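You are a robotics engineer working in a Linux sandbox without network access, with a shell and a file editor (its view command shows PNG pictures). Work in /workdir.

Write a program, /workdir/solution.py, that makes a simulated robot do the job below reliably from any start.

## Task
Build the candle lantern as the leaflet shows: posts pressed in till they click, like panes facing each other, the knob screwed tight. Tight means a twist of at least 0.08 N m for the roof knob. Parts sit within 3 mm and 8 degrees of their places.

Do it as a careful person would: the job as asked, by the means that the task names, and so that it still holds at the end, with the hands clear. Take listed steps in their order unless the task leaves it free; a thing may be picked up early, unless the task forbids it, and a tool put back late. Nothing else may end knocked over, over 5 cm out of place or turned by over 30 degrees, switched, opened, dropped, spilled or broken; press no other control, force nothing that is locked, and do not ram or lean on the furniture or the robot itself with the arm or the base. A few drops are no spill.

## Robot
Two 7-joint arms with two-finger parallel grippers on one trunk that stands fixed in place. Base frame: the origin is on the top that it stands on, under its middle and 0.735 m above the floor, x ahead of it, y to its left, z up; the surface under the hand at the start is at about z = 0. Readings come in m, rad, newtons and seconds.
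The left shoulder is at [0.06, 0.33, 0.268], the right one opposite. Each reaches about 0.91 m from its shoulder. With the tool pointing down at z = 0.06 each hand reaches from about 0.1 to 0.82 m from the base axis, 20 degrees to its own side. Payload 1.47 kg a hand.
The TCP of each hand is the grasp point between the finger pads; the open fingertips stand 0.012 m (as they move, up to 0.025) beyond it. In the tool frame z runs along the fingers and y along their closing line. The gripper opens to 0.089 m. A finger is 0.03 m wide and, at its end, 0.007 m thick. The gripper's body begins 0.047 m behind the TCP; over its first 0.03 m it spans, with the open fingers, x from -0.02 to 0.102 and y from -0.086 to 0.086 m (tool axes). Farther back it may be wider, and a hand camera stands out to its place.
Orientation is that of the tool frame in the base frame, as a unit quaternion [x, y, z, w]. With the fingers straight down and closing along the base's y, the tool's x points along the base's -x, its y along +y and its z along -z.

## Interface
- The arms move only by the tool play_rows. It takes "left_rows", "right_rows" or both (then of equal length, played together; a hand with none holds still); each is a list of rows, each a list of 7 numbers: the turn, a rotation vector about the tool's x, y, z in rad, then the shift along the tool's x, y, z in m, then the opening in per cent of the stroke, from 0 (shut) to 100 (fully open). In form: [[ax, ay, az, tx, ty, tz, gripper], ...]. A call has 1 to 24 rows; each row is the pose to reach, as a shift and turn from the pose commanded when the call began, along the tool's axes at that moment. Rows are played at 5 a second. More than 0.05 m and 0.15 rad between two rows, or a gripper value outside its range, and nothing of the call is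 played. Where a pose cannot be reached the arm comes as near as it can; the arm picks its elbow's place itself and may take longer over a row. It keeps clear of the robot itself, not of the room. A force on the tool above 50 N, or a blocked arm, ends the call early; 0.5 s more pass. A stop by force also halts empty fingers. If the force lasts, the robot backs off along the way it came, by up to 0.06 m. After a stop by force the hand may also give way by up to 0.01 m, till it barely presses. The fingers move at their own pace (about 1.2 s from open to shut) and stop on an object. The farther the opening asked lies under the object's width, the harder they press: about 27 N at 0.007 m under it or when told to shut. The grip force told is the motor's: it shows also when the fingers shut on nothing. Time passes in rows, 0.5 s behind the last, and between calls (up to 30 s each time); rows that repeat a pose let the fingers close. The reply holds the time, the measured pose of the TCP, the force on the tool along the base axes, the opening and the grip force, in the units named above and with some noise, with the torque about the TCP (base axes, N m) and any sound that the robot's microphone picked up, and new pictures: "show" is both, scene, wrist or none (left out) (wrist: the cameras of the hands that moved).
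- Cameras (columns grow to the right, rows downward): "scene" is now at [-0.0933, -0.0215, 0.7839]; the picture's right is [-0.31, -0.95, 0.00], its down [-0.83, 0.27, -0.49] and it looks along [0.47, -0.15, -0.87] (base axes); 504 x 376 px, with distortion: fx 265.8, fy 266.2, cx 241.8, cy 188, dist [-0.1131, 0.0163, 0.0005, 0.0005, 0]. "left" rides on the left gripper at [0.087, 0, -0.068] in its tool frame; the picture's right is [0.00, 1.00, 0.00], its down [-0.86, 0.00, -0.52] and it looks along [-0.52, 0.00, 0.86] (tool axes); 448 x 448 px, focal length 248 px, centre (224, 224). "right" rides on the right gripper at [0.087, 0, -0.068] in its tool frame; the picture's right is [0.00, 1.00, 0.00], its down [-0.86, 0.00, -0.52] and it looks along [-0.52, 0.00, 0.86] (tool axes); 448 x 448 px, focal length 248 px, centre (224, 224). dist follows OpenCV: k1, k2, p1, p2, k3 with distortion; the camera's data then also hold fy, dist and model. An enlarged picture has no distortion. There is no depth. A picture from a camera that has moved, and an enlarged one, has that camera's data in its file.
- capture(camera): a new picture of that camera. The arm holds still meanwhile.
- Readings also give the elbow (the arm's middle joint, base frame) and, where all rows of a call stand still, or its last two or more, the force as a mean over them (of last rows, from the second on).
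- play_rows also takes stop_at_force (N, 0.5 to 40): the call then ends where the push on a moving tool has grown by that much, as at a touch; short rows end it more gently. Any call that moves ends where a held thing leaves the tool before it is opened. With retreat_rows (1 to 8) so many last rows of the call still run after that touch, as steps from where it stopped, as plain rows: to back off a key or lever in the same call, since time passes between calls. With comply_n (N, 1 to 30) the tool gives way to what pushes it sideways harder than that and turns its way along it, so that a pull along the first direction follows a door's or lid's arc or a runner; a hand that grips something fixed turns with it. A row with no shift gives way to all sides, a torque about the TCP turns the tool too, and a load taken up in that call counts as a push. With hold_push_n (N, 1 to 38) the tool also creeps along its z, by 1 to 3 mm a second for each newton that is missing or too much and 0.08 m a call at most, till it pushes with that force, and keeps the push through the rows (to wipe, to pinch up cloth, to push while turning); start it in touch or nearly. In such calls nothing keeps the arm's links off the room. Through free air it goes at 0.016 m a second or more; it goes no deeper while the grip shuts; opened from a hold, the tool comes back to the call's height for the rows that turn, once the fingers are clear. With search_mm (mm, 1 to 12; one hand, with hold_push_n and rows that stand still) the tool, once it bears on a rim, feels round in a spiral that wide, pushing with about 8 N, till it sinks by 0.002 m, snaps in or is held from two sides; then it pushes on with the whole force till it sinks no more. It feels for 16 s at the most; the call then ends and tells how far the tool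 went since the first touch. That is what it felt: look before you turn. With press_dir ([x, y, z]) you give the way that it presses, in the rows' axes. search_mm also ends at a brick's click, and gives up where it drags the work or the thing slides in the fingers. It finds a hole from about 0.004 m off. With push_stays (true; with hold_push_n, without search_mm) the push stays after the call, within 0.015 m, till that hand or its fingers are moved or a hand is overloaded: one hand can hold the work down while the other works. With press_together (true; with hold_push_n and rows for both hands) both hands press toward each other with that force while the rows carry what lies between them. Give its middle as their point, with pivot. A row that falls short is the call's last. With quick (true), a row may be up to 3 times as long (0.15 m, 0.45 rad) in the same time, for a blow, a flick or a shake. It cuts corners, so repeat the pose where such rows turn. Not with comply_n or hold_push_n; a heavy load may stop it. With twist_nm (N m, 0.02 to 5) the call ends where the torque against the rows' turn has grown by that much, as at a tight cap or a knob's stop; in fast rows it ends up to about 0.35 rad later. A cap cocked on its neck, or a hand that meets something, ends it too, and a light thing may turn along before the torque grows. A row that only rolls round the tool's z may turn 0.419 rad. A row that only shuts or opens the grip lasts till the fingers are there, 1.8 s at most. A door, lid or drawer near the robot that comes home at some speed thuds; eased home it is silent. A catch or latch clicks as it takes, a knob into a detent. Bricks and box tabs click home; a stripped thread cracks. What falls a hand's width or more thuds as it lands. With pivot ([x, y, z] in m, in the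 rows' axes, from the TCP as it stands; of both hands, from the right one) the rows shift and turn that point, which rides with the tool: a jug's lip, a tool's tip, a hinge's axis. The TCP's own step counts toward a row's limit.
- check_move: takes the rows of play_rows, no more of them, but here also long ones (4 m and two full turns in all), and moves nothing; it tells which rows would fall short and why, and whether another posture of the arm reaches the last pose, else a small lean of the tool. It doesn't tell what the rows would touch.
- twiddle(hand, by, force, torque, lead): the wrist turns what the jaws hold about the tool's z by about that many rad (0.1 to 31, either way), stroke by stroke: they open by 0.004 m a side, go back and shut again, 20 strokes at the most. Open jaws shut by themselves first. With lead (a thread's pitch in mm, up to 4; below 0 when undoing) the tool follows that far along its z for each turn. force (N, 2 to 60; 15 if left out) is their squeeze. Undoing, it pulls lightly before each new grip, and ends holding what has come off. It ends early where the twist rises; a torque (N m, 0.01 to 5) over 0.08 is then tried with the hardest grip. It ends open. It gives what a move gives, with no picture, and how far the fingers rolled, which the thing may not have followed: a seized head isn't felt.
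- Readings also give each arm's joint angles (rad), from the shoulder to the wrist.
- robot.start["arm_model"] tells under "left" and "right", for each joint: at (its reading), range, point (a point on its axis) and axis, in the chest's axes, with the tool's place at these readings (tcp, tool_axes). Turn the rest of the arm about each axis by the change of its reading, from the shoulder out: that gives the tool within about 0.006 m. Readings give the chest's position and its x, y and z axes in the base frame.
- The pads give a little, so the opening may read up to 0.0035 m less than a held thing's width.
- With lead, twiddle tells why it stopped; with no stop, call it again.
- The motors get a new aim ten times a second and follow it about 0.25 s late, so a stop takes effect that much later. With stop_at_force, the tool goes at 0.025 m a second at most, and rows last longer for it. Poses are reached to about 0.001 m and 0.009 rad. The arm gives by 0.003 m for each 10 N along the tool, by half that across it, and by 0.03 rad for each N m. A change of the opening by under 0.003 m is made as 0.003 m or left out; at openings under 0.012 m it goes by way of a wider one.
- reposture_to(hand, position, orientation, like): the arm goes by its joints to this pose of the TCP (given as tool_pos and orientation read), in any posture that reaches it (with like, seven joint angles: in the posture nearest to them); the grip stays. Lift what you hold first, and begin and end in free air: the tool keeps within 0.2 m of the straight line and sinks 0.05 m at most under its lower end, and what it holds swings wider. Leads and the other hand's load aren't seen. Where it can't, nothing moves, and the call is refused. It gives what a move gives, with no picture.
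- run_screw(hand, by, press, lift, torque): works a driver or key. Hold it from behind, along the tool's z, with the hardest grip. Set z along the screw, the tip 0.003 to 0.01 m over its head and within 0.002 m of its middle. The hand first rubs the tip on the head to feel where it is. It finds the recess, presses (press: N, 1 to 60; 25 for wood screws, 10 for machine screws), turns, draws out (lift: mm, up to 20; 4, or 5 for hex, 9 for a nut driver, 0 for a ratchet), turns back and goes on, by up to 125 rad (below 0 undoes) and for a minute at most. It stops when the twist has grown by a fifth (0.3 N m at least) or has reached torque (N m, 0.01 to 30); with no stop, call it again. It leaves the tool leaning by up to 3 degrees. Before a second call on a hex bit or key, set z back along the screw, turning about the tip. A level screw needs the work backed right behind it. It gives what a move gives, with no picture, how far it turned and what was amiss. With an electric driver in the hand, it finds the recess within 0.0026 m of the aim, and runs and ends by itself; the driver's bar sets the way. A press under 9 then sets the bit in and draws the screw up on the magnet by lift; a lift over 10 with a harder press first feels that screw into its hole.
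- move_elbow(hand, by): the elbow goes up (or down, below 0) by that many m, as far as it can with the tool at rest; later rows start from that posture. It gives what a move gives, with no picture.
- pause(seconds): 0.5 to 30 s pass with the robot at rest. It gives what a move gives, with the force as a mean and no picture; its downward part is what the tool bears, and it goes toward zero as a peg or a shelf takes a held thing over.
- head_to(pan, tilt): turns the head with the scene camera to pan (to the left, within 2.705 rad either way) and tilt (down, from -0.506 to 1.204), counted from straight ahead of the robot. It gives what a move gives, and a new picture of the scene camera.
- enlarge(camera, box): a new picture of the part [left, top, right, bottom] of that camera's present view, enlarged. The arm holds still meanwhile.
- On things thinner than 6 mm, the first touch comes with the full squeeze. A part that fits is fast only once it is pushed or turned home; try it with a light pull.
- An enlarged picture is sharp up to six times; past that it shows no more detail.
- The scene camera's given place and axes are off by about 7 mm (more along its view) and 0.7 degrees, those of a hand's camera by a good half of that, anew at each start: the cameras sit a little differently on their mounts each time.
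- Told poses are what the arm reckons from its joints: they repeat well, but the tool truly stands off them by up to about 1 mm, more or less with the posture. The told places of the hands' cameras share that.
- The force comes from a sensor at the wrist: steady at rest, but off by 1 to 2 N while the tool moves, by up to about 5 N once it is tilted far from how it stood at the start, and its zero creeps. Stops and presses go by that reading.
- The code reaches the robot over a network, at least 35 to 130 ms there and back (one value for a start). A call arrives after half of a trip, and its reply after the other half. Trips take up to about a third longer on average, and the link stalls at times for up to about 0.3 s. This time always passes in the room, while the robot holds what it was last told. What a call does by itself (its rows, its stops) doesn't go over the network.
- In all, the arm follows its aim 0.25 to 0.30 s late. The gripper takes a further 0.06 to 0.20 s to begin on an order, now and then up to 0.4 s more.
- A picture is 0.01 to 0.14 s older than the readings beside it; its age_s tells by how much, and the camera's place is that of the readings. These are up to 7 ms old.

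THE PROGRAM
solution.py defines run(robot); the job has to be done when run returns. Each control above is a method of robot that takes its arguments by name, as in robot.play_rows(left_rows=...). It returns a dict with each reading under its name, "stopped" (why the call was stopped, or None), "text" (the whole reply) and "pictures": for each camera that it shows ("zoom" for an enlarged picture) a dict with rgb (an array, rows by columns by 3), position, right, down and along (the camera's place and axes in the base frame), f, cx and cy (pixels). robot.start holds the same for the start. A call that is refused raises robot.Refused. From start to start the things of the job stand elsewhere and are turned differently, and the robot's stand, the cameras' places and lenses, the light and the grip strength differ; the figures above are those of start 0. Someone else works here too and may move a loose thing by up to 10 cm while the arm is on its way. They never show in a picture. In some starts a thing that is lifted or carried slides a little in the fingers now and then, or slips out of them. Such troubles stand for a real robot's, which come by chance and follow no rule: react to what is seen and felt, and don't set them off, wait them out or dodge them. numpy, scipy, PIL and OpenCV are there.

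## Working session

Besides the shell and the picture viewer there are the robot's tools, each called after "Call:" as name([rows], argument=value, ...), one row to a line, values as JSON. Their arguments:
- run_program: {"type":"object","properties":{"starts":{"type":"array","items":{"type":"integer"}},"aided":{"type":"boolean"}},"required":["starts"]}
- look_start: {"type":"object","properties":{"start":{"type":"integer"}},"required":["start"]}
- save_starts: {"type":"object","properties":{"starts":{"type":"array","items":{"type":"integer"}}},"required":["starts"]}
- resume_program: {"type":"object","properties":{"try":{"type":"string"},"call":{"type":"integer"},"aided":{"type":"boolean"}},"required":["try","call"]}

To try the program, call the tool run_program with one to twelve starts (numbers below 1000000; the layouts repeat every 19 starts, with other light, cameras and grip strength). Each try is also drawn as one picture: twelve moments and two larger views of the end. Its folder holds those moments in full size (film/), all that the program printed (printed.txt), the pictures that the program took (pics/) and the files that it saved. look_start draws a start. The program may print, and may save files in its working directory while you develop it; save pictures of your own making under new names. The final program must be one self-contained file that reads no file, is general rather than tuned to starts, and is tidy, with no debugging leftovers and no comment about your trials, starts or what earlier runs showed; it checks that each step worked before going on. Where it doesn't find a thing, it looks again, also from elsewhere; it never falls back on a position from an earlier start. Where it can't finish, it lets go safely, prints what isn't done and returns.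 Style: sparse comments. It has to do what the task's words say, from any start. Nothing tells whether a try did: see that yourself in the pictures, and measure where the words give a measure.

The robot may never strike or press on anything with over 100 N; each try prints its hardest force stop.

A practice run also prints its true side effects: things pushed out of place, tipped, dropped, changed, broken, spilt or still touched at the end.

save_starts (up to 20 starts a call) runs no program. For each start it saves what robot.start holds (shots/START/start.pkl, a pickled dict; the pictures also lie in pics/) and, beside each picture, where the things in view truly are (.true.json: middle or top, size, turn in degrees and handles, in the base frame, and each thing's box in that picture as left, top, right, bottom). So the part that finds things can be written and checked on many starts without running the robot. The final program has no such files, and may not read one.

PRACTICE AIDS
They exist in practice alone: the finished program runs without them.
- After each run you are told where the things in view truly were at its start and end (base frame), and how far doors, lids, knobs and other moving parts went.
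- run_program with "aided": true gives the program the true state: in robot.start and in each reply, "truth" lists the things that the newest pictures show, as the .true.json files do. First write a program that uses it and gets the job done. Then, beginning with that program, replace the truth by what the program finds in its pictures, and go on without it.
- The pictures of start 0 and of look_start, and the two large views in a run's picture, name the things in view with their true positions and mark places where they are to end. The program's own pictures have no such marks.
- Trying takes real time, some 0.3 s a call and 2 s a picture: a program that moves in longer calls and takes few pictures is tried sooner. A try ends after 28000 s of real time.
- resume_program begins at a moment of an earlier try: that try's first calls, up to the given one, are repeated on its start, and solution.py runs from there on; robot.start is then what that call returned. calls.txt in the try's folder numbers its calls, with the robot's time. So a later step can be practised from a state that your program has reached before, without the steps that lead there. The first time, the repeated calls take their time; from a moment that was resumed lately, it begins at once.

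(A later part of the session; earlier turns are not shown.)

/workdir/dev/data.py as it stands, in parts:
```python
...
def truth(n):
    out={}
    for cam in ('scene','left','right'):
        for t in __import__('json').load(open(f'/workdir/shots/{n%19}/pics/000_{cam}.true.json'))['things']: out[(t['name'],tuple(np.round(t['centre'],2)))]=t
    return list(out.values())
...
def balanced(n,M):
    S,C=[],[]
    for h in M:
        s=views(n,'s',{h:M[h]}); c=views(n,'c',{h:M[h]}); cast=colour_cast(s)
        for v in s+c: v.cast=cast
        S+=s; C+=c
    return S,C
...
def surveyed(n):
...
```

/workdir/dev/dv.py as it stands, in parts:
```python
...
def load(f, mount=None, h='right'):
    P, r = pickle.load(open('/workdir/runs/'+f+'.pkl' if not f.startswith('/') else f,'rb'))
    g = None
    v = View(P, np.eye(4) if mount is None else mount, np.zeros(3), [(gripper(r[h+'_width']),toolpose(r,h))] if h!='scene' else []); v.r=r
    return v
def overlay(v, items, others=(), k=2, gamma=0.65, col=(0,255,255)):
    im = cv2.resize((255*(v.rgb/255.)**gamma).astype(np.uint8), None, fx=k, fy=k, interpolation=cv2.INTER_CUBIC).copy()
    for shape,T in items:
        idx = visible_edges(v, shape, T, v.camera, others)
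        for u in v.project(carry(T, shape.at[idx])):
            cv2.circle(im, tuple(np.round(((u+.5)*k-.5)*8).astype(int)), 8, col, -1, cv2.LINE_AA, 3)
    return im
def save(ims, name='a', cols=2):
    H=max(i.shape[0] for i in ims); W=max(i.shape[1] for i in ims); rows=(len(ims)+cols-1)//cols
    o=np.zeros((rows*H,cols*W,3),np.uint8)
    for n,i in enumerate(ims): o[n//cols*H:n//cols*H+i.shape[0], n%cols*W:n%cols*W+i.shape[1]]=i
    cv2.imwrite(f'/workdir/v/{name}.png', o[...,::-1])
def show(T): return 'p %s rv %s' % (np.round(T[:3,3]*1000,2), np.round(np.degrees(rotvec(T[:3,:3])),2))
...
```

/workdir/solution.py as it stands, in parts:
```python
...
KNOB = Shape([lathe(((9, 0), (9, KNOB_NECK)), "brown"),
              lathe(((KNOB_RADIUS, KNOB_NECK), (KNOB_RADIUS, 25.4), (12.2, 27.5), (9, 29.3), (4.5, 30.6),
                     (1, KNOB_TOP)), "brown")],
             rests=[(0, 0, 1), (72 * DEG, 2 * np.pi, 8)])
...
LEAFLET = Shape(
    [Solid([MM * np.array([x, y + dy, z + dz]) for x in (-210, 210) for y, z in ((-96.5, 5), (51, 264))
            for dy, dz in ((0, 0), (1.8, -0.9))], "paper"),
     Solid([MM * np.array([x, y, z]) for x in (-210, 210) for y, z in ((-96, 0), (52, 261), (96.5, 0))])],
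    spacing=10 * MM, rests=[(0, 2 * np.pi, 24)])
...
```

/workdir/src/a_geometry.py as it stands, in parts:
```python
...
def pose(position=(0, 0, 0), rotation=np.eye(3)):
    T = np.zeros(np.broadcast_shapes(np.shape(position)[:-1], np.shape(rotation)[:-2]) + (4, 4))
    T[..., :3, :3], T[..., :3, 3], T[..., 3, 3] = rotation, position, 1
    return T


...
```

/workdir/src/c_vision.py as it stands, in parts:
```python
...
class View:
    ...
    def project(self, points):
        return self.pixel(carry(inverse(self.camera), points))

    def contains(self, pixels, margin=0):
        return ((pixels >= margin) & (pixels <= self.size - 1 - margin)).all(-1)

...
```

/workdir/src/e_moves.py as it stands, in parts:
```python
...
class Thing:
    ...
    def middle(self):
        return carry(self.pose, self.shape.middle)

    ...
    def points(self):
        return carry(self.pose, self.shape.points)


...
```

```bash
cd /workdir && cat src/i_job.py; cat dev/layer.py dev/mk.sh dev/dv.py dev/data.py dev/t15.py
```

```text
# ---------------------------------------------------------------- the job

SIDE_STIFFNESS, PUSH_STIFFNESS, TURN_GIVE = 6700, 2200, 0.03
UNSEEN = Thing("things not yet seen", Shape([block((100, 900), (-380, 380), (0, 135))]), pose())


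class Builder:
    def __init__(self, robot):
        self.hands = [Hand(robot, side) for side in ("left", "right")]
        self.scene = Scene(self.hands)
        self.unseen = [UNSEEN]
        self.plan, self.origin = None, None

    # -------- moving

    def go(self, hand, tool):
        for other in self.hands:
            if other is not hand:
                self.park(other)
        hand.parked = False
        travel(hand, tool, self.scene.obstacles(hand.holding) + self.unseen)

    def park(self, hand):
        if not hand.parked:
            side = hand.outward
            travel(hand, pose((0.38, side * 0.53, 0.34)) @ spin(z=side * 1.7) @ spin(y=np.pi),
                   self.scene.obstacles(hand.holding) + self.unseen)
            hand.parked = True

    def picture_from(self, hand, tool, points=None, margin=12 * MM):
        hand.opening = STROKE
        self.go(hand, tool)
        hand.rest()
        return hand.look(points, margin)

    # -------- looking

    def overview(self, height):
        views = []
        for hand in sorted(self.hands, key=lambda hand: hand.parked):
            side = hand.outward
            own = [self.picture_from(hand, hand.aimed((x, side * y, height), (tx, side * ty, 0), compass(side * a)))
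                   for x, y, tx, ty, a in ((0.27, 0.18, 0.3, 0.03, 0.8), (0.5, 0.2, 0.62, 0.03, 0.8),
                                           (0.4, -0.05, 0.46, 0.12, 0.6))]
            hand.cast[:] = colour_cast(own)
            views += own
        return views

    def survey(self):
        """Finds the things and corrects both cameras' mounts by the base."""
        scene = self.scene
        for hand in self.hands:
            hand.line(raised(hand.tool, 0.36 - hand.tool[2, 3]), 0.04)
        large, views = [scene.board, scene.leaflet, scene.roof, scene.base], []
        for height in (0.45, 0.5, 0.42):
            views += self.overview(height)
            if all([scene.find(thing, views) for thing in large]):
                break
        if scene.board.lost or scene.base.lost:
            raise Trouble("the base on its board was not found")
        if scene.leaflet.lost:
            self.unseen = [Thing(UNSEEN.name, UNSEEN.shape, pose())]
        for hand in sorted(self.hands, key=lambda hand: hand.parked):
            self.calibrate(hand)
        for thing in [*large[:3], *scene.posts, *scene.panes, scene.candle, scene.knob]:
            scene.find(thing, views)
        scene.note_holders()
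        self.unseen = []

    def calibrate(self, hand):
        base, views = self.scene.base, []
        for extra in (0, 0.6):
            for angle, tilt in ((0.1, 0.55), (1.6, 0.3), (3.1, 0.2), (4.4, 0.55), (3.0, 0.6)):
                ahead = compass(hand.outward * (angle + extra))
                eye = base.middle + (0.285 + extra / 20) * (np.cos(tilt) * UP - np.sin(tilt) * ahead)
                try:
                    views.append(self.picture_from(hand, hand.aimed(eye, base.middle, ahead), base.points))
                except Trouble as trouble:
                    print(f"One view left out: {trouble}.")
            if len(views) >= 4:
                hand.mount[:] = np.eye(4)
                place, support = calibrate(views, hand.mount, base.pose, self.scene.sights(base))
                debug('calibrated', hand.side, show(place), show(hand.mount), round(support, 2))
                if support > 0.42:
                    base.pose = place
                    return
        if len(views) < 4 or support < 0.3:
            raise Trouble(f"the {hand.side} camera does not show the base clearly")

    def inspect(self, part, distance, count, zoom):
        views = []
        for _ in range(count):
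            options = [(*vantage(self.scene, hand, part, distance, views), hand) for hand in self.hands]
            cost, tool, hand = min(options, key=lambda option: option[0])
            if tool is None:
                raise Trouble(f"there is no view of the {part.name}")
            views.append(self.picture_from(hand, tool, part.points if zoom else None, 20 * MM))
        return views

    def locate(self, part):
        """Sets the part's pose by close views, searching ever more widely if it is not where it was."""
        scene = self.scene

        def around(reach):
            return (part.middle[:2] + [[-reach], [reach]]).clip(*WORK_AREA)

        def seats():
            places = part.host.pose @ scene.free_seats(part)[::part.kind.turns]
            return [T for T in places if norm((T - part.pose)[:2, 3]) < 0.04]

        def close_by():
            views = self.inspect(part, 0.16 + part.shape.radius, 2, zoom=True)
            return scene.find(part, views, around(0.025), 0.025, [part.pose, *seats()], least_support=0.3)

        def near_by():
            return scene.find(part, self.inspect(part, 0.3, 3, zoom=False), around(0.2), 0.025, seats())

        if part.pose is not None and (not part.lost and close_by() or near_by() and close_by()):
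            return
        part.lost = True
        if not (scene.find(part, self.overview(0.4), slack=0.025) and close_by()):
            part.lost = True
            raise Trouble(f"the {part.name} was not found")

    def confirm(self, hand, part, doubt):
        """Checks by one picture that the part is where it is thought to be, and takes its pose from that."""
        view, others = hand.look(part.points), self.scene.sights(part)
        place, support = refine([view], part.shape, part.pose, doubt, others)
        moved = norm(carry(place, part.shape.points) - part.points).max()
        debug('   confirm', part.name, 'moved %.1f support %.2f' % (moved / MM, support), show(place))
        sketch('confirm_' + part.name, [view], [(part.shape, place)], others)
        if support < 0.25 or moved > 6 * MM:
            raise Trouble(f"the {part.name} is not where it was")
        part.pose = place

    def sight_in(self, hand, part, plan):
        """Measures, in the same pictures, how the part sits in the hand and where its seat is."""
        scene, host, guide = self.scene, plan.host, part.kind.guide
        tool, target = hand.tool, host.pose @ plan.place
        part.pose = tool @ hand.held
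        rim = carry(raised(target, part.kind.entry), part.shape.points[part.shape.points[:, 2] < MM])
        views = [hand.look(np.r_[part.points, rim], 25 * MM)]
        if part in scene.posts + scene.panes:
            near = carry(part.pose, part.shape.points[part.shape.points[:, 2] < MM])
            k = norm(near - views[0].camera[:3, 3]).argmin()
            views.append(hand.look(np.array([near[k], rim[k]]), 20 * MM))
        pads = carry(inverse(hand.held), (0, 0, 0.012))
        sigma = np.array([1.5 * MM, 0.3 * MM, 2 * MM, 0.5 * DEG, (1 if plan.final else 3) * DEG, 0.5 * DEG])
        for scale in (1, 3):
            step, support = fit_edges(views, part.shape, lambda x, view: (tool @ nudged(hand.held, x, pads), view.camera),
                                      sigma * scale)
            if support > 0.35:
                break
        debug('   in hand', part.name, np.round(step / ([MM] * 3 + [DEG] * 3), 2), 'support %.2f' % support)
        if support > 0.2:
            hand.held = nudged(hand.held, step, pads)
            part.pose = tool @ hand.held
        others = []
        if host is not scene.table:
            others = scene.sights(host, *(scene.posts if guide is FRAME else []))
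            place, support = refine(views, guide, host.pose, (1.2, 1.2, 0.4, 0, 0, 0.7), others)
            debug('   guide', np.round(step_to(host.pose, place) / ([MM] * 3 + [DEG] * 3), 2), 'support %.2f' % support, show(place))
            if support > 0.2:
                scene.move_host(host, place)
        sketch('hand_' + part.name, views, [(part.shape, part.pose), (guide, host.pose)], others[:0])

    # -------- handling

    def take(self, part, plan):
        hand = plan.hand
        back = run_up(part, plan.grasp, plan.width)
        hand.opening = plan.opening
        self.go(hand, backed(part.pose @ plan.grasp, back))
        hand.rest()
        self.confirm(hand, part, (1.5, 1.5, 0.5, 0.5, 0.5, 1))
        tool = part.pose @ plan.grasp
        hand.settle(backed(tool, back), MM)
        if hand.line(backed(tool, 8 * MM), 5 * MM, stop_at_force=6) or hand.line(tool, 2 * MM, stop_at_force=6):
            short = norm(step_to(hand.tool, tool)[:3])
            if short > 3 * MM:
                hand.line(backed(tool, back))
                raise Trouble(f"the fingers met something on their way to the {part.name}")
        debug('   at grasp', np.round(step_to(hand.tool, tool) / ([MM] * 3 + [DEG] * 3), 2), hand.load)
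        hand.grip(max(0, plan.width - plan.squeeze))
        debug('   gripped', hand.width, hand.reading('grasp_force'), hand.load)
        if not max(plan.width - 3.5 * MM, hand.opening + 1.2 * MM) < hand.width < plan.width + 2.5 * MM:
            hand.grip(plan.opening)
            hand.line(backed(tool, back))
            raise Trouble(f"the {part.name} was not between the fingers")
        hand.holding, hand.held = part, inverse(plan.grasp)
        self.plan, self.origin = plan, part.pose
        self.lift_clear(hand)

    def lift_clear(self, hand):
        part = hand.holding
        heights = LIFT * np.arange(1, 6)
        room = room_for(part.shape, raised(hand.tool @ hand.held, heights), self.scene.obstacles(part))
        hand.line(raised(hand.tool, heights[np.argmax(room > 8 * MM)]), 0.01)

    def lower(self, hand, place, entry):
        """Lowers what the hand holds till it touches; returns how high over `place` that was, and the load."""
        goal = place @ inverse(hand.held)
        for height in (entry + 8 * MM, entry + 5 * MM, entry + 3 * MM):
            hand.line(raised(goal, height), 0.01)
            debug('     down', np.round(step_to(hand.tool, raised(goal, height)) / ([MM] * 3 + [DEG] * 3), 2), level=2)
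        free = hand.load
        heights = np.r_[np.arange(entry + 2 * MM, entry - 4 * MM, -MM), np.arange(entry - 5 * MM, 4 * MM, -5 * MM)]
        heights = np.r_[heights, np.arange(min(heights[-1] - MM, 3 * MM), -6 * MM, -MM)]
        hand.play(raised(goal, heights), stop_at_force=4)
        debug('   lowered', np.round(step_to(goal, hand.tool) / ([MM] * 3 + [DEG] * 3), 2), hand.load - free, hand.sounds)
        return hand.tool[2, 3] - goal[2, 3], hand.load - free, free

    def put(self, part, plan):
        hand, kind = plan.hand, part.kind
        entry = 0 if plan.host is self.scene.table else kind.entry + (kind.seats[0] - plan.place)[2, 3]
        aside, hand.sounds = np.zeros(3), ""
        for _ in range(5):
            above = raised(plan.host.pose @ plan.place, entry + HOVER) @ inverse(hand.held)
            if part is self.scene.roof:
                above = raised(above, 0.02) @ pose((-0.075, 0, 0))
            self.go(hand, above)
            hand.rest()
            self.sight_in(hand, part, plan)
            place = shifted(plan.host.pose @ plan.place, aside)
            hand.line(raised(place, entry + HOVER) @ inverse(hand.held))
            height, load, free = self.lower(hand, place, entry)
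            if height < kind.sunk or entry == 0:
                break
            lever = np.array([-load[4], load[3], 0]) / max(load[2], 2)
            debug('   BLOCKED', height, lever)
            aside = aside - 0.5 * MM * unit(lever) * (norm(lever) > 0.012)
            hand.line(raised(hand.tool, entry + HOVER - height), 0.01)
        else:
            raise Trouble(f"the {part.name} does not go in")
        if plan.final and kind.fastening == "press":
            self.press(hand, free)
        if plan.final and kind.fastening == "screw":
            self.screw(hand)
        part.pose = plan.host.pose @ plan.place
        self.let_go(hand, plan, free)
        part.fastened = plan.final or not kind.fastening

    def press(self, hand, free):
        """Pushes straight down in short steps, taking out any side load, till the click."""
        upright = hand.tool
        for _ in range(24):
            load = hand.load - free
            debug('     press', load.round(2), np.round(step_to(upright, hand.tool) / ([MM] * 3 + [DEG] * 3), 2), level=2)
            if "snap" in hand.sounds or "click" in hand.sounds:
                debug('   snapped', load.round(1), hand.sounds)
                return
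            if load[2] > 41:
                break
            step = step_to(hand.tool, upright) + np.r_[load[:3] / SIDE_STIFFNESS, load[3:] * TURN_GIVE]
            step[2] = -min(2.2 * MM, (43 - load[2]) / PUSH_STIFFNESS)
            hand.play([nudged(hand.tool, step)])
        self.ease(hand, free)
        raise Trouble("the post did not click")

    def ease(self, hand, free):
        """Takes the load off the tool."""
        for _ in range(5):
            load = hand.load - free
            if load[2] < 2.5 and norm(load[:2]) < 2.5:
                break
            step = np.r_[load[:2] / SIDE_STIFFNESS, min(load[2] - 1, 12) / PUSH_STIFFNESS * 0.8, load[3:] * TURN_GIVE]
            hand.play([nudged(hand.tool, step)])
            debug('     ease', (hand.load - free).round(2), level=2)

    def screw(self, hand):
        part, hand.holding = hand.holding, None
        start = hand.tool[2, 3]
        for _ in range(6):
            hand.call("twiddle", hand=hand.side, by=12, force=15, torque=0.12, lead=1.0)
            debug('   twiddled', hand.tool[:3, 3], [l for l in hand.reply['text'].splitlines() if l.startswith(('fingers', 'strokes', 'stopped', 'heard'))])
            if "rose to the torque" in hand.reply["text"]:
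                return
        raise Trouble(f"the {part.name} did not come tight")

    def let_go(self, hand, plan, free=None):
        part, hand.holding = hand.holding, None
        if part and free is not None:
            self.ease(hand, free)
        hand.grip(min(plan.opening, plan.width + 12 * MM))
        hand.line(backed(hand.tool, run_up(part or self.scene.knob, plan.grasp, plan.width)), 0.012)

    def fit(self, part):
        """Gets one part into its seat, and starts afresh from what is seen whenever a step goes wrong."""
        scene = self.scene
        for _ in range(8):
            try:
                if not any(hand.holding for hand in self.hands):
                    self.locate(part)
                    part.seat = scene.seat_under(part) if part.fastened else None
                    if part.seat is not None:
                        return
                    plan = choose_plan(scene, self.hands, part)
                    debug('  plan', part.name, plan.hand.side, 'cost %.2f' % plan.cost, 'final' if plan.final else 'STAGE', show(plan.grasp), '->', show(plan.place))
                    self.take(part, plan)
                self.put(part, self.plan)
                if self.plan.final:
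                    self.confirm(self.plan.hand, part, (1, 1, 1, 0.7, 0.7, 0.7))
                    part.seat = scene.seat_under(part)
                    if part.seat is not None:
                        return
            except Trouble as trouble:
                print(f"Trying again: {trouble}.")
                debug('TROUBLE', trouble)
        raise Trouble(f"the {part.name} could not be fitted")

    def build(self):
        self.survey()
        for part in self.scene.parts:
            debug('PART', part.name)
            self.fit(part)
            part.pose = part.host.pose @ part.seat

    def finish(self):
        for hand in self.hands:
            self.park(hand)


def run(robot):
    builder = Builder(robot)
    watch(builder)
    try:
        builder.build()
    except Trouble as trouble:
        print(f"Stopped: {trouble}.")
    try:
        builder.finish()
    except Trouble as trouble:
        print(f"The hands are not parked: {trouble}.")
    missing = [part.name for part in builder.scene.parts if part.seat is None]
    print(f"Not done: {', '.join(missing)}." if missing else "The lantern is built.")


# ---- DEV LAYER
import pickle as _pickle, time as _time
np.set_printoptions(precision=3, suppress=True, linewidth=200)
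_B = {}
def watch(builder): _B['b'] = builder; _B['n'] = 0; _B['log'] = open('log.txt', 'w'); _B['t0'] = _time.time(); _B['hook'](builder) if 'hook' in _B else None
def _now(): return max(float(h.reply['time']) for h in _B['b'].hands) if 'b' in _B else 0
def show(T): return 'p %s rv %s' % (np.round(T[:3, 3] * 1000, 1), np.round(np.degrees(rotvec(T[:3, :3])), 1))
def debug(*a, level=1):
    if 'log' in _B: print('%4d %4d' % (_now(), _time.time() - _B['t0']), *a, file=_B['log'], flush=True)
    elif level <= _B.get('level', 1): print(*a)
_NAMES = {'candle': 'red candle', 'orange pane': 'orange lantern pane', 'white pane': 'white lantern pane', 'roof': 'lantern roof', 'post': 'lantern post', 'knob': 'roof knob', 'base': 'lantern base'}
def versus(thing):
    if 'b' not in _B: return ''
    r = max((h.reply for h in _B['b'].hands), key=lambda r: r['time']); T = r.get('truth') or []
    T = T['things'] if isinstance(T, dict) else T
    c = [t for t in T if t['name'] == _NAMES.get(thing.name)]
    if not c: return ''
    t = min(c, key=lambda t: norm(np.array(t['centre']) - thing.middle))
    return 'TRUE off %s tilt %s' % (np.round((thing.middle - t['centre']) * 1000, 1), t['tilt'])
def sketch(tag, views, items, others):
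    if 'b' not in _B or len(views) > 3: return
    ims = []
    for v in views:
        im = (255 * (v.rgb / 255.) ** 0.7).astype(np.uint8).copy()
        for (shape, T), col in zip(items, ((0, 255, 255), (255, 0, 255))):
            if T is None: continue
            for u in v.project(carry(T, shape.at[visible_edges(v, shape, T, v.camera, list(others) + [i for i in items if i[0] is not shape and i[1] is not None])])):
                cv2.circle(im, tuple(np.round(u * 8).astype(int)), 6, col, -1, cv2.LINE_AA, 3)
        ims.append(im)
    _B['n'] += 1; name = 'k%03d_%s' % (_B['n'], tag.replace(' ', '_'))
    cv2.imwrite(name + '.jpg', np.hstack(ims)[..., ::-1])
    sc = _B['b'].scene
    _pickle.dump(dict(views=[dict(rgb=v.rgb, told=v.told, mount=v.mount.copy(), cast=v.cast.copy(), f=v.f, centre=v.centre, tool=v.covers[0][1], width=[h.width for h in _B['b'].hands if h.mount is v.mount][0]) for v in views],
                      poses=[T for _, T in items], scene=[(t.pose, t.lost, getattr(t, 'seat', None)) for t in [sc.board, sc.leaflet, sc.base, *sc.parts]],
                      hands=[{k: x for k, x in h.reply.items() if k != 'pictures'} for h in _B['b'].hands]), open(name + '.pkl', 'wb'))
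    debug('      sketch', name)
#!/bin/bash
# dev build: sources + dev layer + optional experiment hooks
cd /workdir; cat src/[a-z]_*.py dev/layer.py "$@" > solution.py; python3 -c "import ast;ast.parse(open('/workdir/solution.py').read())"
"""dev helpers: load the sources and pictures, draw overlays"""
import glob, pickle, os, time
exec(''.join(open(f).read() for f in sorted(glob.glob('/workdir/src/[a-z]_*.py'))+['/workdir/dev/layer.py']))
np.set_printoptions(precision=4, suppress=True, linewidth=170)
def toolpose(r,h): return pose(r[h+'_tool_pos'], Rotation.from_quat(r[h+'_orientation']).as_matrix())
def load(f, mount=None, h='right'):
    P, r = pickle.load(open('/workdir/runs/'+f+'.pkl' if not f.startswith('/') else f,'rb'))
    g = None
    v = View(P, np.eye(4) if mount is None else mount, np.zeros(3), [(gripper(r[h+'_width']),toolpose(r,h))] if h!='scene' else []); v.r=r
    return v
def overlay(v, items, others=(), k=2, gamma=0.65, col=(0,255,255)):
    im = cv2.resize((255*(v.rgb/255.)**gamma).astype(np.uint8), None, fx=k, fy=k, interpolation=cv2.INTER_CUBIC).copy()
    for shape,T in items:
        idx = visible_edges(v, shape, T, v.camera, others)
        for u in v.project(carry(T, shape.at[idx])):
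            cv2.circle(im, tuple(np.round(((u+.5)*k-.5)*8).astype(int)), 8, col, -1, cv2.LINE_AA, 3)
    return im
def save(ims, name='a', cols=2):
    H=max(i.shape[0] for i in ims); W=max(i.shape[1] for i in ims); rows=(len(ims)+cols-1)//cols
    o=np.zeros((rows*H,cols*W,3),np.uint8)
    for n,i in enumerate(ims): o[n//cols*H:n//cols*H+i.shape[0], n%cols*W:n%cols*W+i.shape[1]]=i
    cv2.imwrite(f'/workdir/v/{name}.png', o[...,::-1])
def show(T): return 'p %s rv %s' % (np.round(T[:3,3]*1000,2), np.round(np.degrees(rotvec(T[:3,:3])),2))
def kload(pattern):
    f=sorted(glob.glob('/workdir/runs/'+pattern+'*.pkl'))[0]; d=pickle.load(open(f,'rb')); V=[]
    for v in d['views']:
        T=v['told']; V.append(View(dict(rgb=v['rgb'],position=T[:3,3],right=T[:3,0],down=T[:3,1],along=T[:3,2],f=v['f'],cx=v['centre'][0]+.5,cy=v['centre'][1]+.5),v['mount'],v['cast'],[(gripper(v['width']),v['tool'])]))
    return V,d
from dv import *
RUNS={13:'011_start13',**{n:'012_start%d'%n for n in (0,7,8,11,15,18,1,17)}}
def truth(n):
    out={}
    for cam in ('scene','left','right'):
        for t in __import__('json').load(open(f'/workdir/shots/{n%19}/pics/000_{cam}.true.json'))['things']: out[(t['name'],tuple(np.round(t['centre'],2)))]=t
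    return list(out.values())
def views(n,kind,M):
    return [load(f'{RUNS[n]}/{h}_{kind}{k}',M[h],h) for h in M for k in range(3 if kind=='s' else 5)]
def calibrate0(V,B,M):
    for sg,r in (([.004]*3+[.01]+[.005]*3+[.008]*3,4),([.001]*3+[.003]+[.001]*3+[.002]*3,3)):
        x,s=fit_edges(V,BASE,lambda x,v:(nudged(B,np.r_[x[:3],0,0,x[3]]),v.camera@pose(x[4:7],turn(x[7:]))),sg,rounds=r)
        B=nudged(B,np.r_[x[:3],0,0,x[3]]); M[:]=M@pose(x[4:7],turn(x[7:]))
    return B,s
if __name__=='__main__':
    cal={}
    for n in RUNS:
        M={h:np.eye(4) for h in ('left','right')}
        for h in M:
            t=time.time(); B,s=calibrate0(views(n,'c',{h:M[h]}),flat([0.46+0.05*(n==0)+0.003,-0.034,0.009]),M[h]); print(n,h,show(B),show(M[h]),round(s,2),round(time.time()-t,1))
        cal[n]=M
    pickle.dump(cal,open('cal.pkl','wb'))
    save([v.rgb for v in views(13,'s',M)+views(17,'s',M)],cols=4)
SHEET=[(x,y+dy,z+dz) for x in (-210,210) for y,z in ((-96.5,5),(51,264)) for dy,dz in ((0,0),(1.8,-0.9))]
def world(n):
    out=[]
    for t in truth(n):
        nm=t['name']; c=np.array(t['centre']); yaw=np.radians(t['yaw'])
        sh={'red candle':CANDLE,'orange lantern pane':ORANGE_PANE,'white lantern pane':WHITE_PANE,'lantern roof':ROOF,'lantern post':POST,'roof knob':KNOB,'lantern base':BASE}.get(nm)
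        if sh is None: continue
        out.append((nm,sh,flat(c-[0,0,t['size'][2]/2],yaw),t['tilt']))
    return out
def balanced(n,M):
    S,C=[],[]
    for h in M:
        s=views(n,'s',{h:M[h]}); c=views(n,'c',{h:M[h]}); cast=colour_cast(s)
        for v in s+c: v.cast=cast
        S+=s; C+=c
    return S,C
def classes(v,others=()):
    cols=dict(green=(0,90,0),yellow=(255,220,0),red=(255,0,0),brown=(255,0,255),white=(120,200,255))
    im=sum(v.colours[k][...,None]*np.array(c) for k,c in cols.items())
    return (np.clip(im,0,255)*(0.35+0.65*v.uncovered(others))[...,None]).astype(np.uint8)

class FakeRobot:
    class Refused(Exception): pass
    def __init__(s,n): s.start=pickle.load(open(f'/workdir/shots/{n%19}/start.pkl','rb'))
def surveyed(n):
    f=f'/workdir/dev/sv{n}.pkl'; b=Builder(FakeRobot(n)); sc=b.scene
    L=[sc.board,sc.leaflet,sc.roof,sc.base,*sc.posts,*sc.panes,sc.candle,sc.knob]
    if not os.path.exists(f):
        S,C=balanced(n,pickle.load(open('/workdir/dev/cal2.pkl','rb'))[n])
        for t in L: sc.find(t,S)
        pickle.dump([t.pose for t in L],open(f,'wb'))
    for t,p in zip(L,pickle.load(open(f,'rb'))): t.pose,t.lost=p,p is None
    sc.note_holders(); return b
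from data import *
import sys
for n in map(int,sys.argv[1:]):
    b=surveyed(n); sc=b.scene; b.hands[0].parked=True; print('=====',n)
    for part in sc.parts:
        t=time.time(); v=[vantage(sc,h,part,0.16+part.shape.radius,[])[0] for h in b.hands]; t1=time.time()
        try: p=choose_plan(sc,b.hands,part)
        except Trouble as e: print(e); break
        print(part.name,np.round(v,2),p.hand.side,'%.2f'%p.cost,p.final,p.opening,show(p.grasp),'->',show(p.place),'t %.1f %.1f'%(t1-t,time.time()-t1))
        for h in b.hands: h.parked=h is not p.hand
        part.seat=p.place; part.pose=p.host.pose@p.place
```

```bash
cd /workdir && ls runs/014_start1 | grep -v "^k0" ; grep -v "     find\|sketch\|   plans\|     down\|     press\|     ease\|   found" runs/014_start1/log.txt | sed -e 's/  */ /g' | cut -c1-150 | tail -48; tail -20 runs/014_start1/calls.txt | cut -c1-200
```

```text
calls.txt
film
film.png
log.txt
pics
printed.txt
solution.py
 483 590 seat orange pane off 1.1 turned 0.3
 483 590 PART white pane
 497 602 seat white pane off 138.0 turned 89.8
 497 602 plan white pane left cost 0.31 final p [ 0. -0. 97.] rv [-180. 0. 0.] -> p [42. 0. 20.] rv [ -0. -0. -90.]
 504 608 confirm white pane moved 0.4 support 0.73 p [620.4 40.3 8.8] rv [ 2.3 -0.1 0. ]
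 507 611 at grasp [ 0.63 0.32 -0.73 -0.01 0.01 0.24] [ 1.1 -0.1 0. 0.01 0.21 0.01]
 509 613 gripped 0.0027 25.0 [ 1. -0.1 0.1 0.01 0.2 0.01]
 516 626 in hand white pane [ 1.16 -0.23 -1.89 -0.05 -0.37 -0.23] support 0.82
 516 626 guide [-0.18 -0.71 -0.09 0. 0. -0.05] support 0.45 p [459.8 -30.2 8.7] rv [ 0. 0. -0.]
 527 645 lowered [-0.02 -0.32 2.59 0.05 0.05 -0.15] [-0.2 -1.2 1. 0.05 0.01 0.02] 
 530 649 confirm white pane moved 2.0 support 0.69 p [501.7 -30. 30.6] rv [ -0. -0.1 -90.2]
 530 649 seat white pane off 1.9 turned 0.2
 530 649 PART white pane
 557 671 seat white pane off 323.6 turned 90.0
 557 672 plan white pane right cost 0.81 final p [-1.8 0. 96.9] rv [179.5 -0. 13.5] -> p [-42. 0. 20.] rv [ -0. -0. -90.]
 563 677 confirm white pane moved 0.9 support 0.67 p [734.7 -89.3 9.6] rv [ 2.4 -0. 0.2]
 568 681 at grasp [ 0.68 0.14 0.46 -0.12 -0.26 0.26] [-0.1 -0.2 -0.6 0. -0.01 0.01]
 569 682 gripped 0.0027 24.6 [ 0. -0.3 -0.7 -0.03 -0.01 0. ]
 577 697 in hand white pane [ 0.7 -0.4 -0.78 -0.11 0.18 -0.26] support 0.67
 577 697 guide [-0.06 1.09 0.2 -0. 0. 0.06] support 0.42 p [459.7 -29.1 8.9] rv [0. 0. 0.]
 589 716 lowered [-0.07 -0.41 0.89 -0.1 0.21 0.03] [-0.2 -0.5 1. 0.11 -0.02 0.01] 
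 591 719 confirm white pane moved 0.5 support 0.78 p [417.5 -29.2 29.2] rv [ -0.2 0.1 -89.8]
 591 720 seat white pane off 0.3 turned 0.3
 591 720 PART roof
 603 730 seat roof off 290.6 turned 0.2
 603 731 plan roof right cost 0.57 final p [ 0. 0. 53.] rv [166.3 68.9 -0. ] -> p [ 0. 0. 120.] rv [0. 0. 0.]
 609 735 confirm roof moved 0.8 support 0.70 p [200. -79.4 9.7] rv [ 0.2 -0.2 0.2]
 612 738 at grasp [ 0.38 -0.27 0.05 -0.16 -0.12 0.3 ] [ 0.1 -0.1 -0.3 0.01 0.01 -0.01]
 615 741 gripped 0.0275 21.6 [-0.2 -0.6 0.4 -0.07 -0.09 -0.06]
 621 750 in hand roof [-0.75 -0.43 -0.34 0.21 0.4 -0.18] support 0.66
 621 750 guide [-0.39 0.14 0.25 0. -0. -0.14] support 0.37 p [459.3 -29. 9.2] rv [ 0. 0. -0.1]
 628 760 lowered [ 0.64 0.35 1.28 -0.15 0.37 -0.21] [-0.2 0. 0.3 0.01 -0.01 0.01] 
 631 764 confirm roof moved 1.5 support 0.62 p [460.2 -28.3 129.6] rv [ 0.3 -0.2 -0.1]
 631 764 seat roof off 1.1 turned 0.4
 631 764 PART knob
 647 779 plan knob right cost 0.57 final p [-0. 0. 36.] rv [ 68.9 166.3 -0. ] -> p [ 0. 0. 42.] rv [ 0. 0. 30.]
 652 783 confirm knob moved 0.8 support 0.61 p [359.3 186.3 0.2] rv [-0.2 -0.2 59.4]
 657 786 at grasp [-0.33 -0.07 -0.31 -0.17 -0.07 -0.05] [-0.1 0.1 -0.6 -0.03 0.01 0. ]
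 659 788 gripped 0.0281 19.3 [-0.4 0.1 -0.2 -0.06 -0.05 -0.01]
 666 797 in hand knob [-0.37 -0.05 0.93 -0.22 0.97 -0.02] support 0.59
 666 797 guide [ 1.09 0.13 0.45 0. -0. 0.1 ] support 0.64 p [460.4 -28.8 129.6] rv [0. 0. 0.]
 671 804 lowered [ 0.15 -0.02 5.55 0.03 0.24 -0.27] [ 0. -0.3 0.8 0.03 0.02 0. ] 
 713 866 twiddled [ 0.459 -0.029 0.214] ['fingers rolled: 12.008', 'strokes: 5']
 764 934 twiddled [ 0.458 -0.03 0.213] ['fingers rolled: 12.008', 'strokes: 6']
 806 988 twiddled [ 0.458 -0.029 0.216] ['fingers rolled: 12.008', 'strokes: 5']
 830 1019 twiddled [ 0.459 -0.03 0.216] ['fingers rolled: 1.553', 'strokes: 3', 'stopped: the twist at the wrist rose to the torque asked for']
 833 1021 confirm knob moved 1.2 support 0.59 p [459.3 -28.9 172. ] rv [ 0.3 -0.2 30.1]
 833 1021 seat knob off 1.2 turned 0.4
392 657.1 s play_rows
393 659.0 s play_rows
394 660.2 s play_rows
395 665.1 s play_rows
396 666.1 s play_rows
397 666.2 s enlarge
398 667.0 s play_rows
399 667.8 s play_rows
400 668.6 s play_rows
401 669.4 s play_rows
402 671.9 s play_rows
403 713.0 s twiddle
404 764.9 s twiddle
405 806.8 s twiddle
406 830.9 s twiddle
407 831.7 s play_rows
408 833.1 s play_rows
409 833.2 s enlarge
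410 838.2 s play_rows
411 839.0 s play_rows
```

View /workdir/start0/pics/000_scene.png

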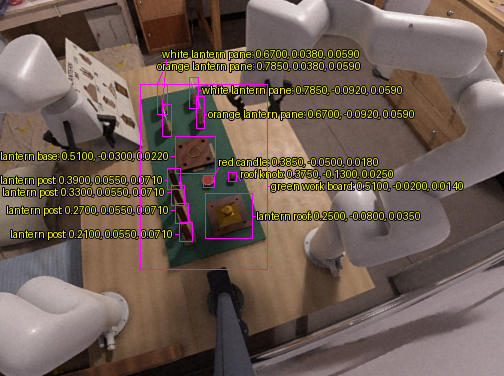

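```bash
cd /workdir/dev && cat t16.py; python3 - <<'E'
import pickle,glob
f=sorted(glob.glob('/workdir/runs/014_start1/k*.pkl'))[-1]; d=pickle.load(open(f,'rb'))
for h in d['hands'][1:]:
    print({k:(v if k not in('truth','text','arm_model') else '...') for k,v in h.items()})
print(sorted(x.split('/')[-1][:-4] for x in glob.glob('/workdir/runs/014_start1/k*.pkl')))
E
python3 t15.py 13 | cut -c1-170
```

```text
from data import *
import sys
b=surveyed(13); sc=b.scene
def why(part,tools,widths):
  for h in b.hands:
    j,s=h.chain.solve(tools); print(h.side,'strain',s.round(2)); print(j.round(2)[:4])
    for th in sc.obstacles(part):
        r=room_for_arm(h,tools,j,widths,[th])
        if r.min()<0.015: print('   ',th.name,(r*1000).round(0),'grip only',(room_for(gripper(widths[-1]),tools,[th])*1000).round(0))
p=min(sc.posts,key=lambda p:p.pose[0,3]); why(p,p.pose@p.kind.upright.tools,[.018,.038])
p=sc.roof; why(p,p.pose@p.kind.upright.tools[::3],[.028,.048])
{'stopped': None, 'text': '...', 'time': 833.1, 'left_tool_pos': [0.3813, 0.5301, 0.3385], 'left_orientation': [0.752, -0.659, 0.002, 0.0], 'left_contact_force': [1.6, -0.5, 0.2], 'left_moment': [0.07, 0.29, -0.01], 'left_width': 0.0884, 'left_grasp_force': 0.0, 'left_joint angles': [0.18, -0.428, -0.588, 2.061, -0.23, 1.443, -1.775], 'left_elbow': [-0.015, 0.3728, 0.5531], 'right_tool_pos': [0.4579, -0.0298, 0.2623], 'right_orientation': [0.952, 0.307, 0.006, 0.005], 'right_contact_force': [0.1, -0.1, -0.3], 'right_moment': [0.01, 0.02, -0.01], 'right_width': 0.0405, 'right_grasp_force': 0.0, 'right_joint angles': [0.339, 0.072, 0.325, 1.864, -0.04, 1.203, 0.052], 'right_elbow': [0.1211, -0.291, 0.5569], 'chest position': [-0.0001, -0.0, 0.268], 'chest axes': [[1.0, 0.0, 0.0], [0.0, 1.0, 0.0], [0.0, 0.0, 1.0]], 'head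 pan, tilt': [0.03, 0.977], 'truth': '...', 'arm_model': '...', "right joints allow a turn about the tool's z of": [2.967, -3.142], 'left_mean force': [1.68, -0.5, 0.19], 'right_mean force': [0.11, 0.26, -0.25], 'taken': '', '3.20 times; it has an f, cx and cy of its own': '', '3.29 times; it has an f, cx and cy of its own': '', '3.37 times; it has an f, cx and cy of its own': '', '2.85 times; it has an f, cx and cy of its own': '', '3.11 times; it has an f, cx and cy of its own': '', '2.82 times; it has an f, cx and cy of its own': '', '2.62 times; it has an f, cx and cy of its own': '', '1.58 times; it has an f, cx and cy of its own': '', '5.97 times; it has an f, cx and cy of its own': '', 'stopped in row 11 (right hand)': "the force on the tool changed by as much as was asked; the commanded pose now lies on the row's line, as far along as the tool got", '2.25 times; it has an f, cx and cy of its own': '', '2.68 times; it has an f, cx and cy of its own': '', '1.66 times; it has an f, cx and cy of its own': '', '1.00 times; it has an f, cx and cy of its own': '', 'stopped in row 12 (right hand)': "the force on the tool changed by as much as was asked; the commanded pose now lies on the row's line, as far along as the tool got", '4.31 times; it has an f, cx and cy of its own': '', '4.35 times; it has an f, cx and cy of its own': '', '5.03 times; it has an f, cx and cy of its own': '', '2.33 times; it has an f, cx and cy of its own': '', 'stopped in row 9 (right hand)': "the force on the tool changed by as much as was asked; the commanded pose now lies on the row's line, as far along as the tool got", 'fingers rolled': 1.553, 'strokes': 3, '5.33 times; it has an f, cx and cy of its own': ''}
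['k001_find_candle', 'k002_confirm_candle', 'k003_hand_candle', 'k004_confirm_candle', 'k005_find_post', 'k006_confirm_post', 'k007_hand_post', 'k008_confirm_post', 'k009_find_post', 'k010_confirm_post', 'k011_hand_post', 'k012_confirm_post', 'k013_find_post', 'k014_confirm_post', 'k015_hand_post', 'k016_confirm_post', 'k017_find_post', 'k018_confirm_post', 'k019_hand_post', 'k020_confirm_post', 'k021_find_orange_pane', 'k022_confirm_orange_pane', 'k023_hand_orange_pane', 'k024_confirm_orange_pane', 'k025_find_orange_pane', 'k026_confirm_orange_pane', 'k027_hand_orange_pane', 'k028_confirm_orange_pane', 'k029_find_white_pane', 'k030_confirm_white_pane', 'k031_hand_white_pane', 'k032_confirm_white_pane', 'k033_find_white_pane', 'k034_confirm_white_pane', 'k035_hand_white_pane', 'k036_confirm_white_pane', 'k037_find_roof', 'k038_confirm_roof', 'k039_hand_roof', 'k040_confirm_roof', 'k041_find_knob', 'k042_confirm_knob', 'k043_hand_knob', 'k044_confirm_knob']
===== 13
candle [1.05 0.45] right 1.85 True 0.0582 p [ 0.  0. 31.] rv [127.28 127.28  -0.  ] -> p [ 0.  0. 20.] rv [ 0.  0. 30.] t 0.2 0.8
post [1.09 0.7 ] right -0.07 True 0.038000000000000006 p [-0.  0. 75.] rv [  0. 180.   0.] -> p [-42.  42.   8.] rv [0. 0. 0.] t 0.2 0.4
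post [1.33 0.93] right 0.04 True 0.038000000000000006 p [-0.  0. 75.] rv [  0. 180.   0.] -> p [42. 42.  8.] rv [0. 0. 0.] t 0.2 0.5
post [1.09 0.59] right 0.05 True 0.038000000000000006 p [-0.  0. 75.] rv [  0. 180.   0.] -> p [ 42. -42.   8.] rv [ -0.  -0. -90.] t 0.2 0.4
post [1.08 0.76] right 0.11 True 0.038000000000000006 p [-0.  0. 75.] rv [  0. 180.   0.] -> p [-42. -42.   8.] rv [ -0.  -0. -90.] t 0.2 0.3
orange pane [1.61 1.12] right 0.49 True 0.023 p [ 0. -0. 97.] rv [-180.    0.    0.] -> p [42.  0. 20.] rv [ 0.  0. 90.] t 0.2 0.5
orange pane [1.21 1.37] right 1.84 True 0.023 p [-3.55  0.   96.46] rv [  0.   162.81   0.  ] -> p [-42.   0.  20.] rv [ -0.  -0. -90.] t 0.2 0.3
white pane [1.37 0.95] right 0.38 True 0.023 p [-0.  0. 97.] rv [  0. 180.   0.] -> p [ 0. 42. 20.] rv [ 0.  0. -0.] t 0.2 0.4
white pane [1.22 0.78] right 1.04 True 0.023 p [-1.79  0.   96.87] rv [179.49  -0.    13.49] -> p [ -0. -42.  20.] rv [ 0.  0. -0.] t 0.2 0.3
roof [1.07 0.33] right 0.60 True 0.048 p [-0.  0. 53.] rv [ 68.88 166.3   -0.  ] -> p [  0.   0. 120.] rv [0. 0. 0.] t 0.2 0.6
no hand can get at the knob
```

```bash
cd /workdir/dev && cat > t20.py <<'E'
from data import *
b=surveyed(13); sc=b.scene; k=sc.knob
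print(show(k.pose), k.middle, k.pose[:3,2]); print(show(sc.leaflet.pose)); print(sc.leaflet.points.round(3))
print([t for t in truth(13) if 'knob' in t['name'] or 'leaf' in t['name']])
S,C=balanced(13,pickle.load(open('/workdir/dev/cal2.pkl','rb'))[13])
ims=[]
for v in S:
    u=v.project(k.middle[None])[0]
    if v.contains(u,20):
        im=overlay(v,[(KNOB,k.pose),(LEAFLET,sc.leaflet.pose)],k=3); c=(u*3).astype(int); ims.append(im[max(0,c[1]-200):c[1]+200,max(0,c[0]-200):c[0]+200])
save(ims[:3],cols=3)
E
python3 t20.py; ls /workdir/shots/13/pics
```

```text
p [569.67 227.31   8.56] rv [ 72.13 -17.4   -7.24] [0.5651 0.2131 0.0128] [-0.2938 -0.9159  0.2733]
p [803.47 246.65   0.  ] rv [-0.   -0.    0.78]
[[0.595 0.147 0.005]
 [0.595 0.149 0.004]
 [0.593 0.295 0.264]
 [0.593 0.297 0.263]
 [1.015 0.153 0.005]
 [1.015 0.155 0.004]
 [1.013 0.301 0.264]
 [1.013 0.302 0.263]
 [0.595 0.148 0.   ]
 [0.593 0.296 0.261]
 [0.592 0.34  0.   ]
 [1.015 0.154 0.   ]
 [1.013 0.302 0.261]
 [1.012 0.346 0.   ]]
[{'name': 'roof knob', 'centre': [0.565, 0.212, 0.013], 'size': [0.028, 0.028, 0.031], 'yaw': -35.0, 'tilt': 72, 'foot_top_z': [-0.011, 0.037], 'box': [369, 239, 390, 254]}]
000_left.json
000_left.png
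000_left.true.json
000_right.json
000_right.png
000_right.true.json
000_scene.json
000_scene.png
000_scene.true.json
```

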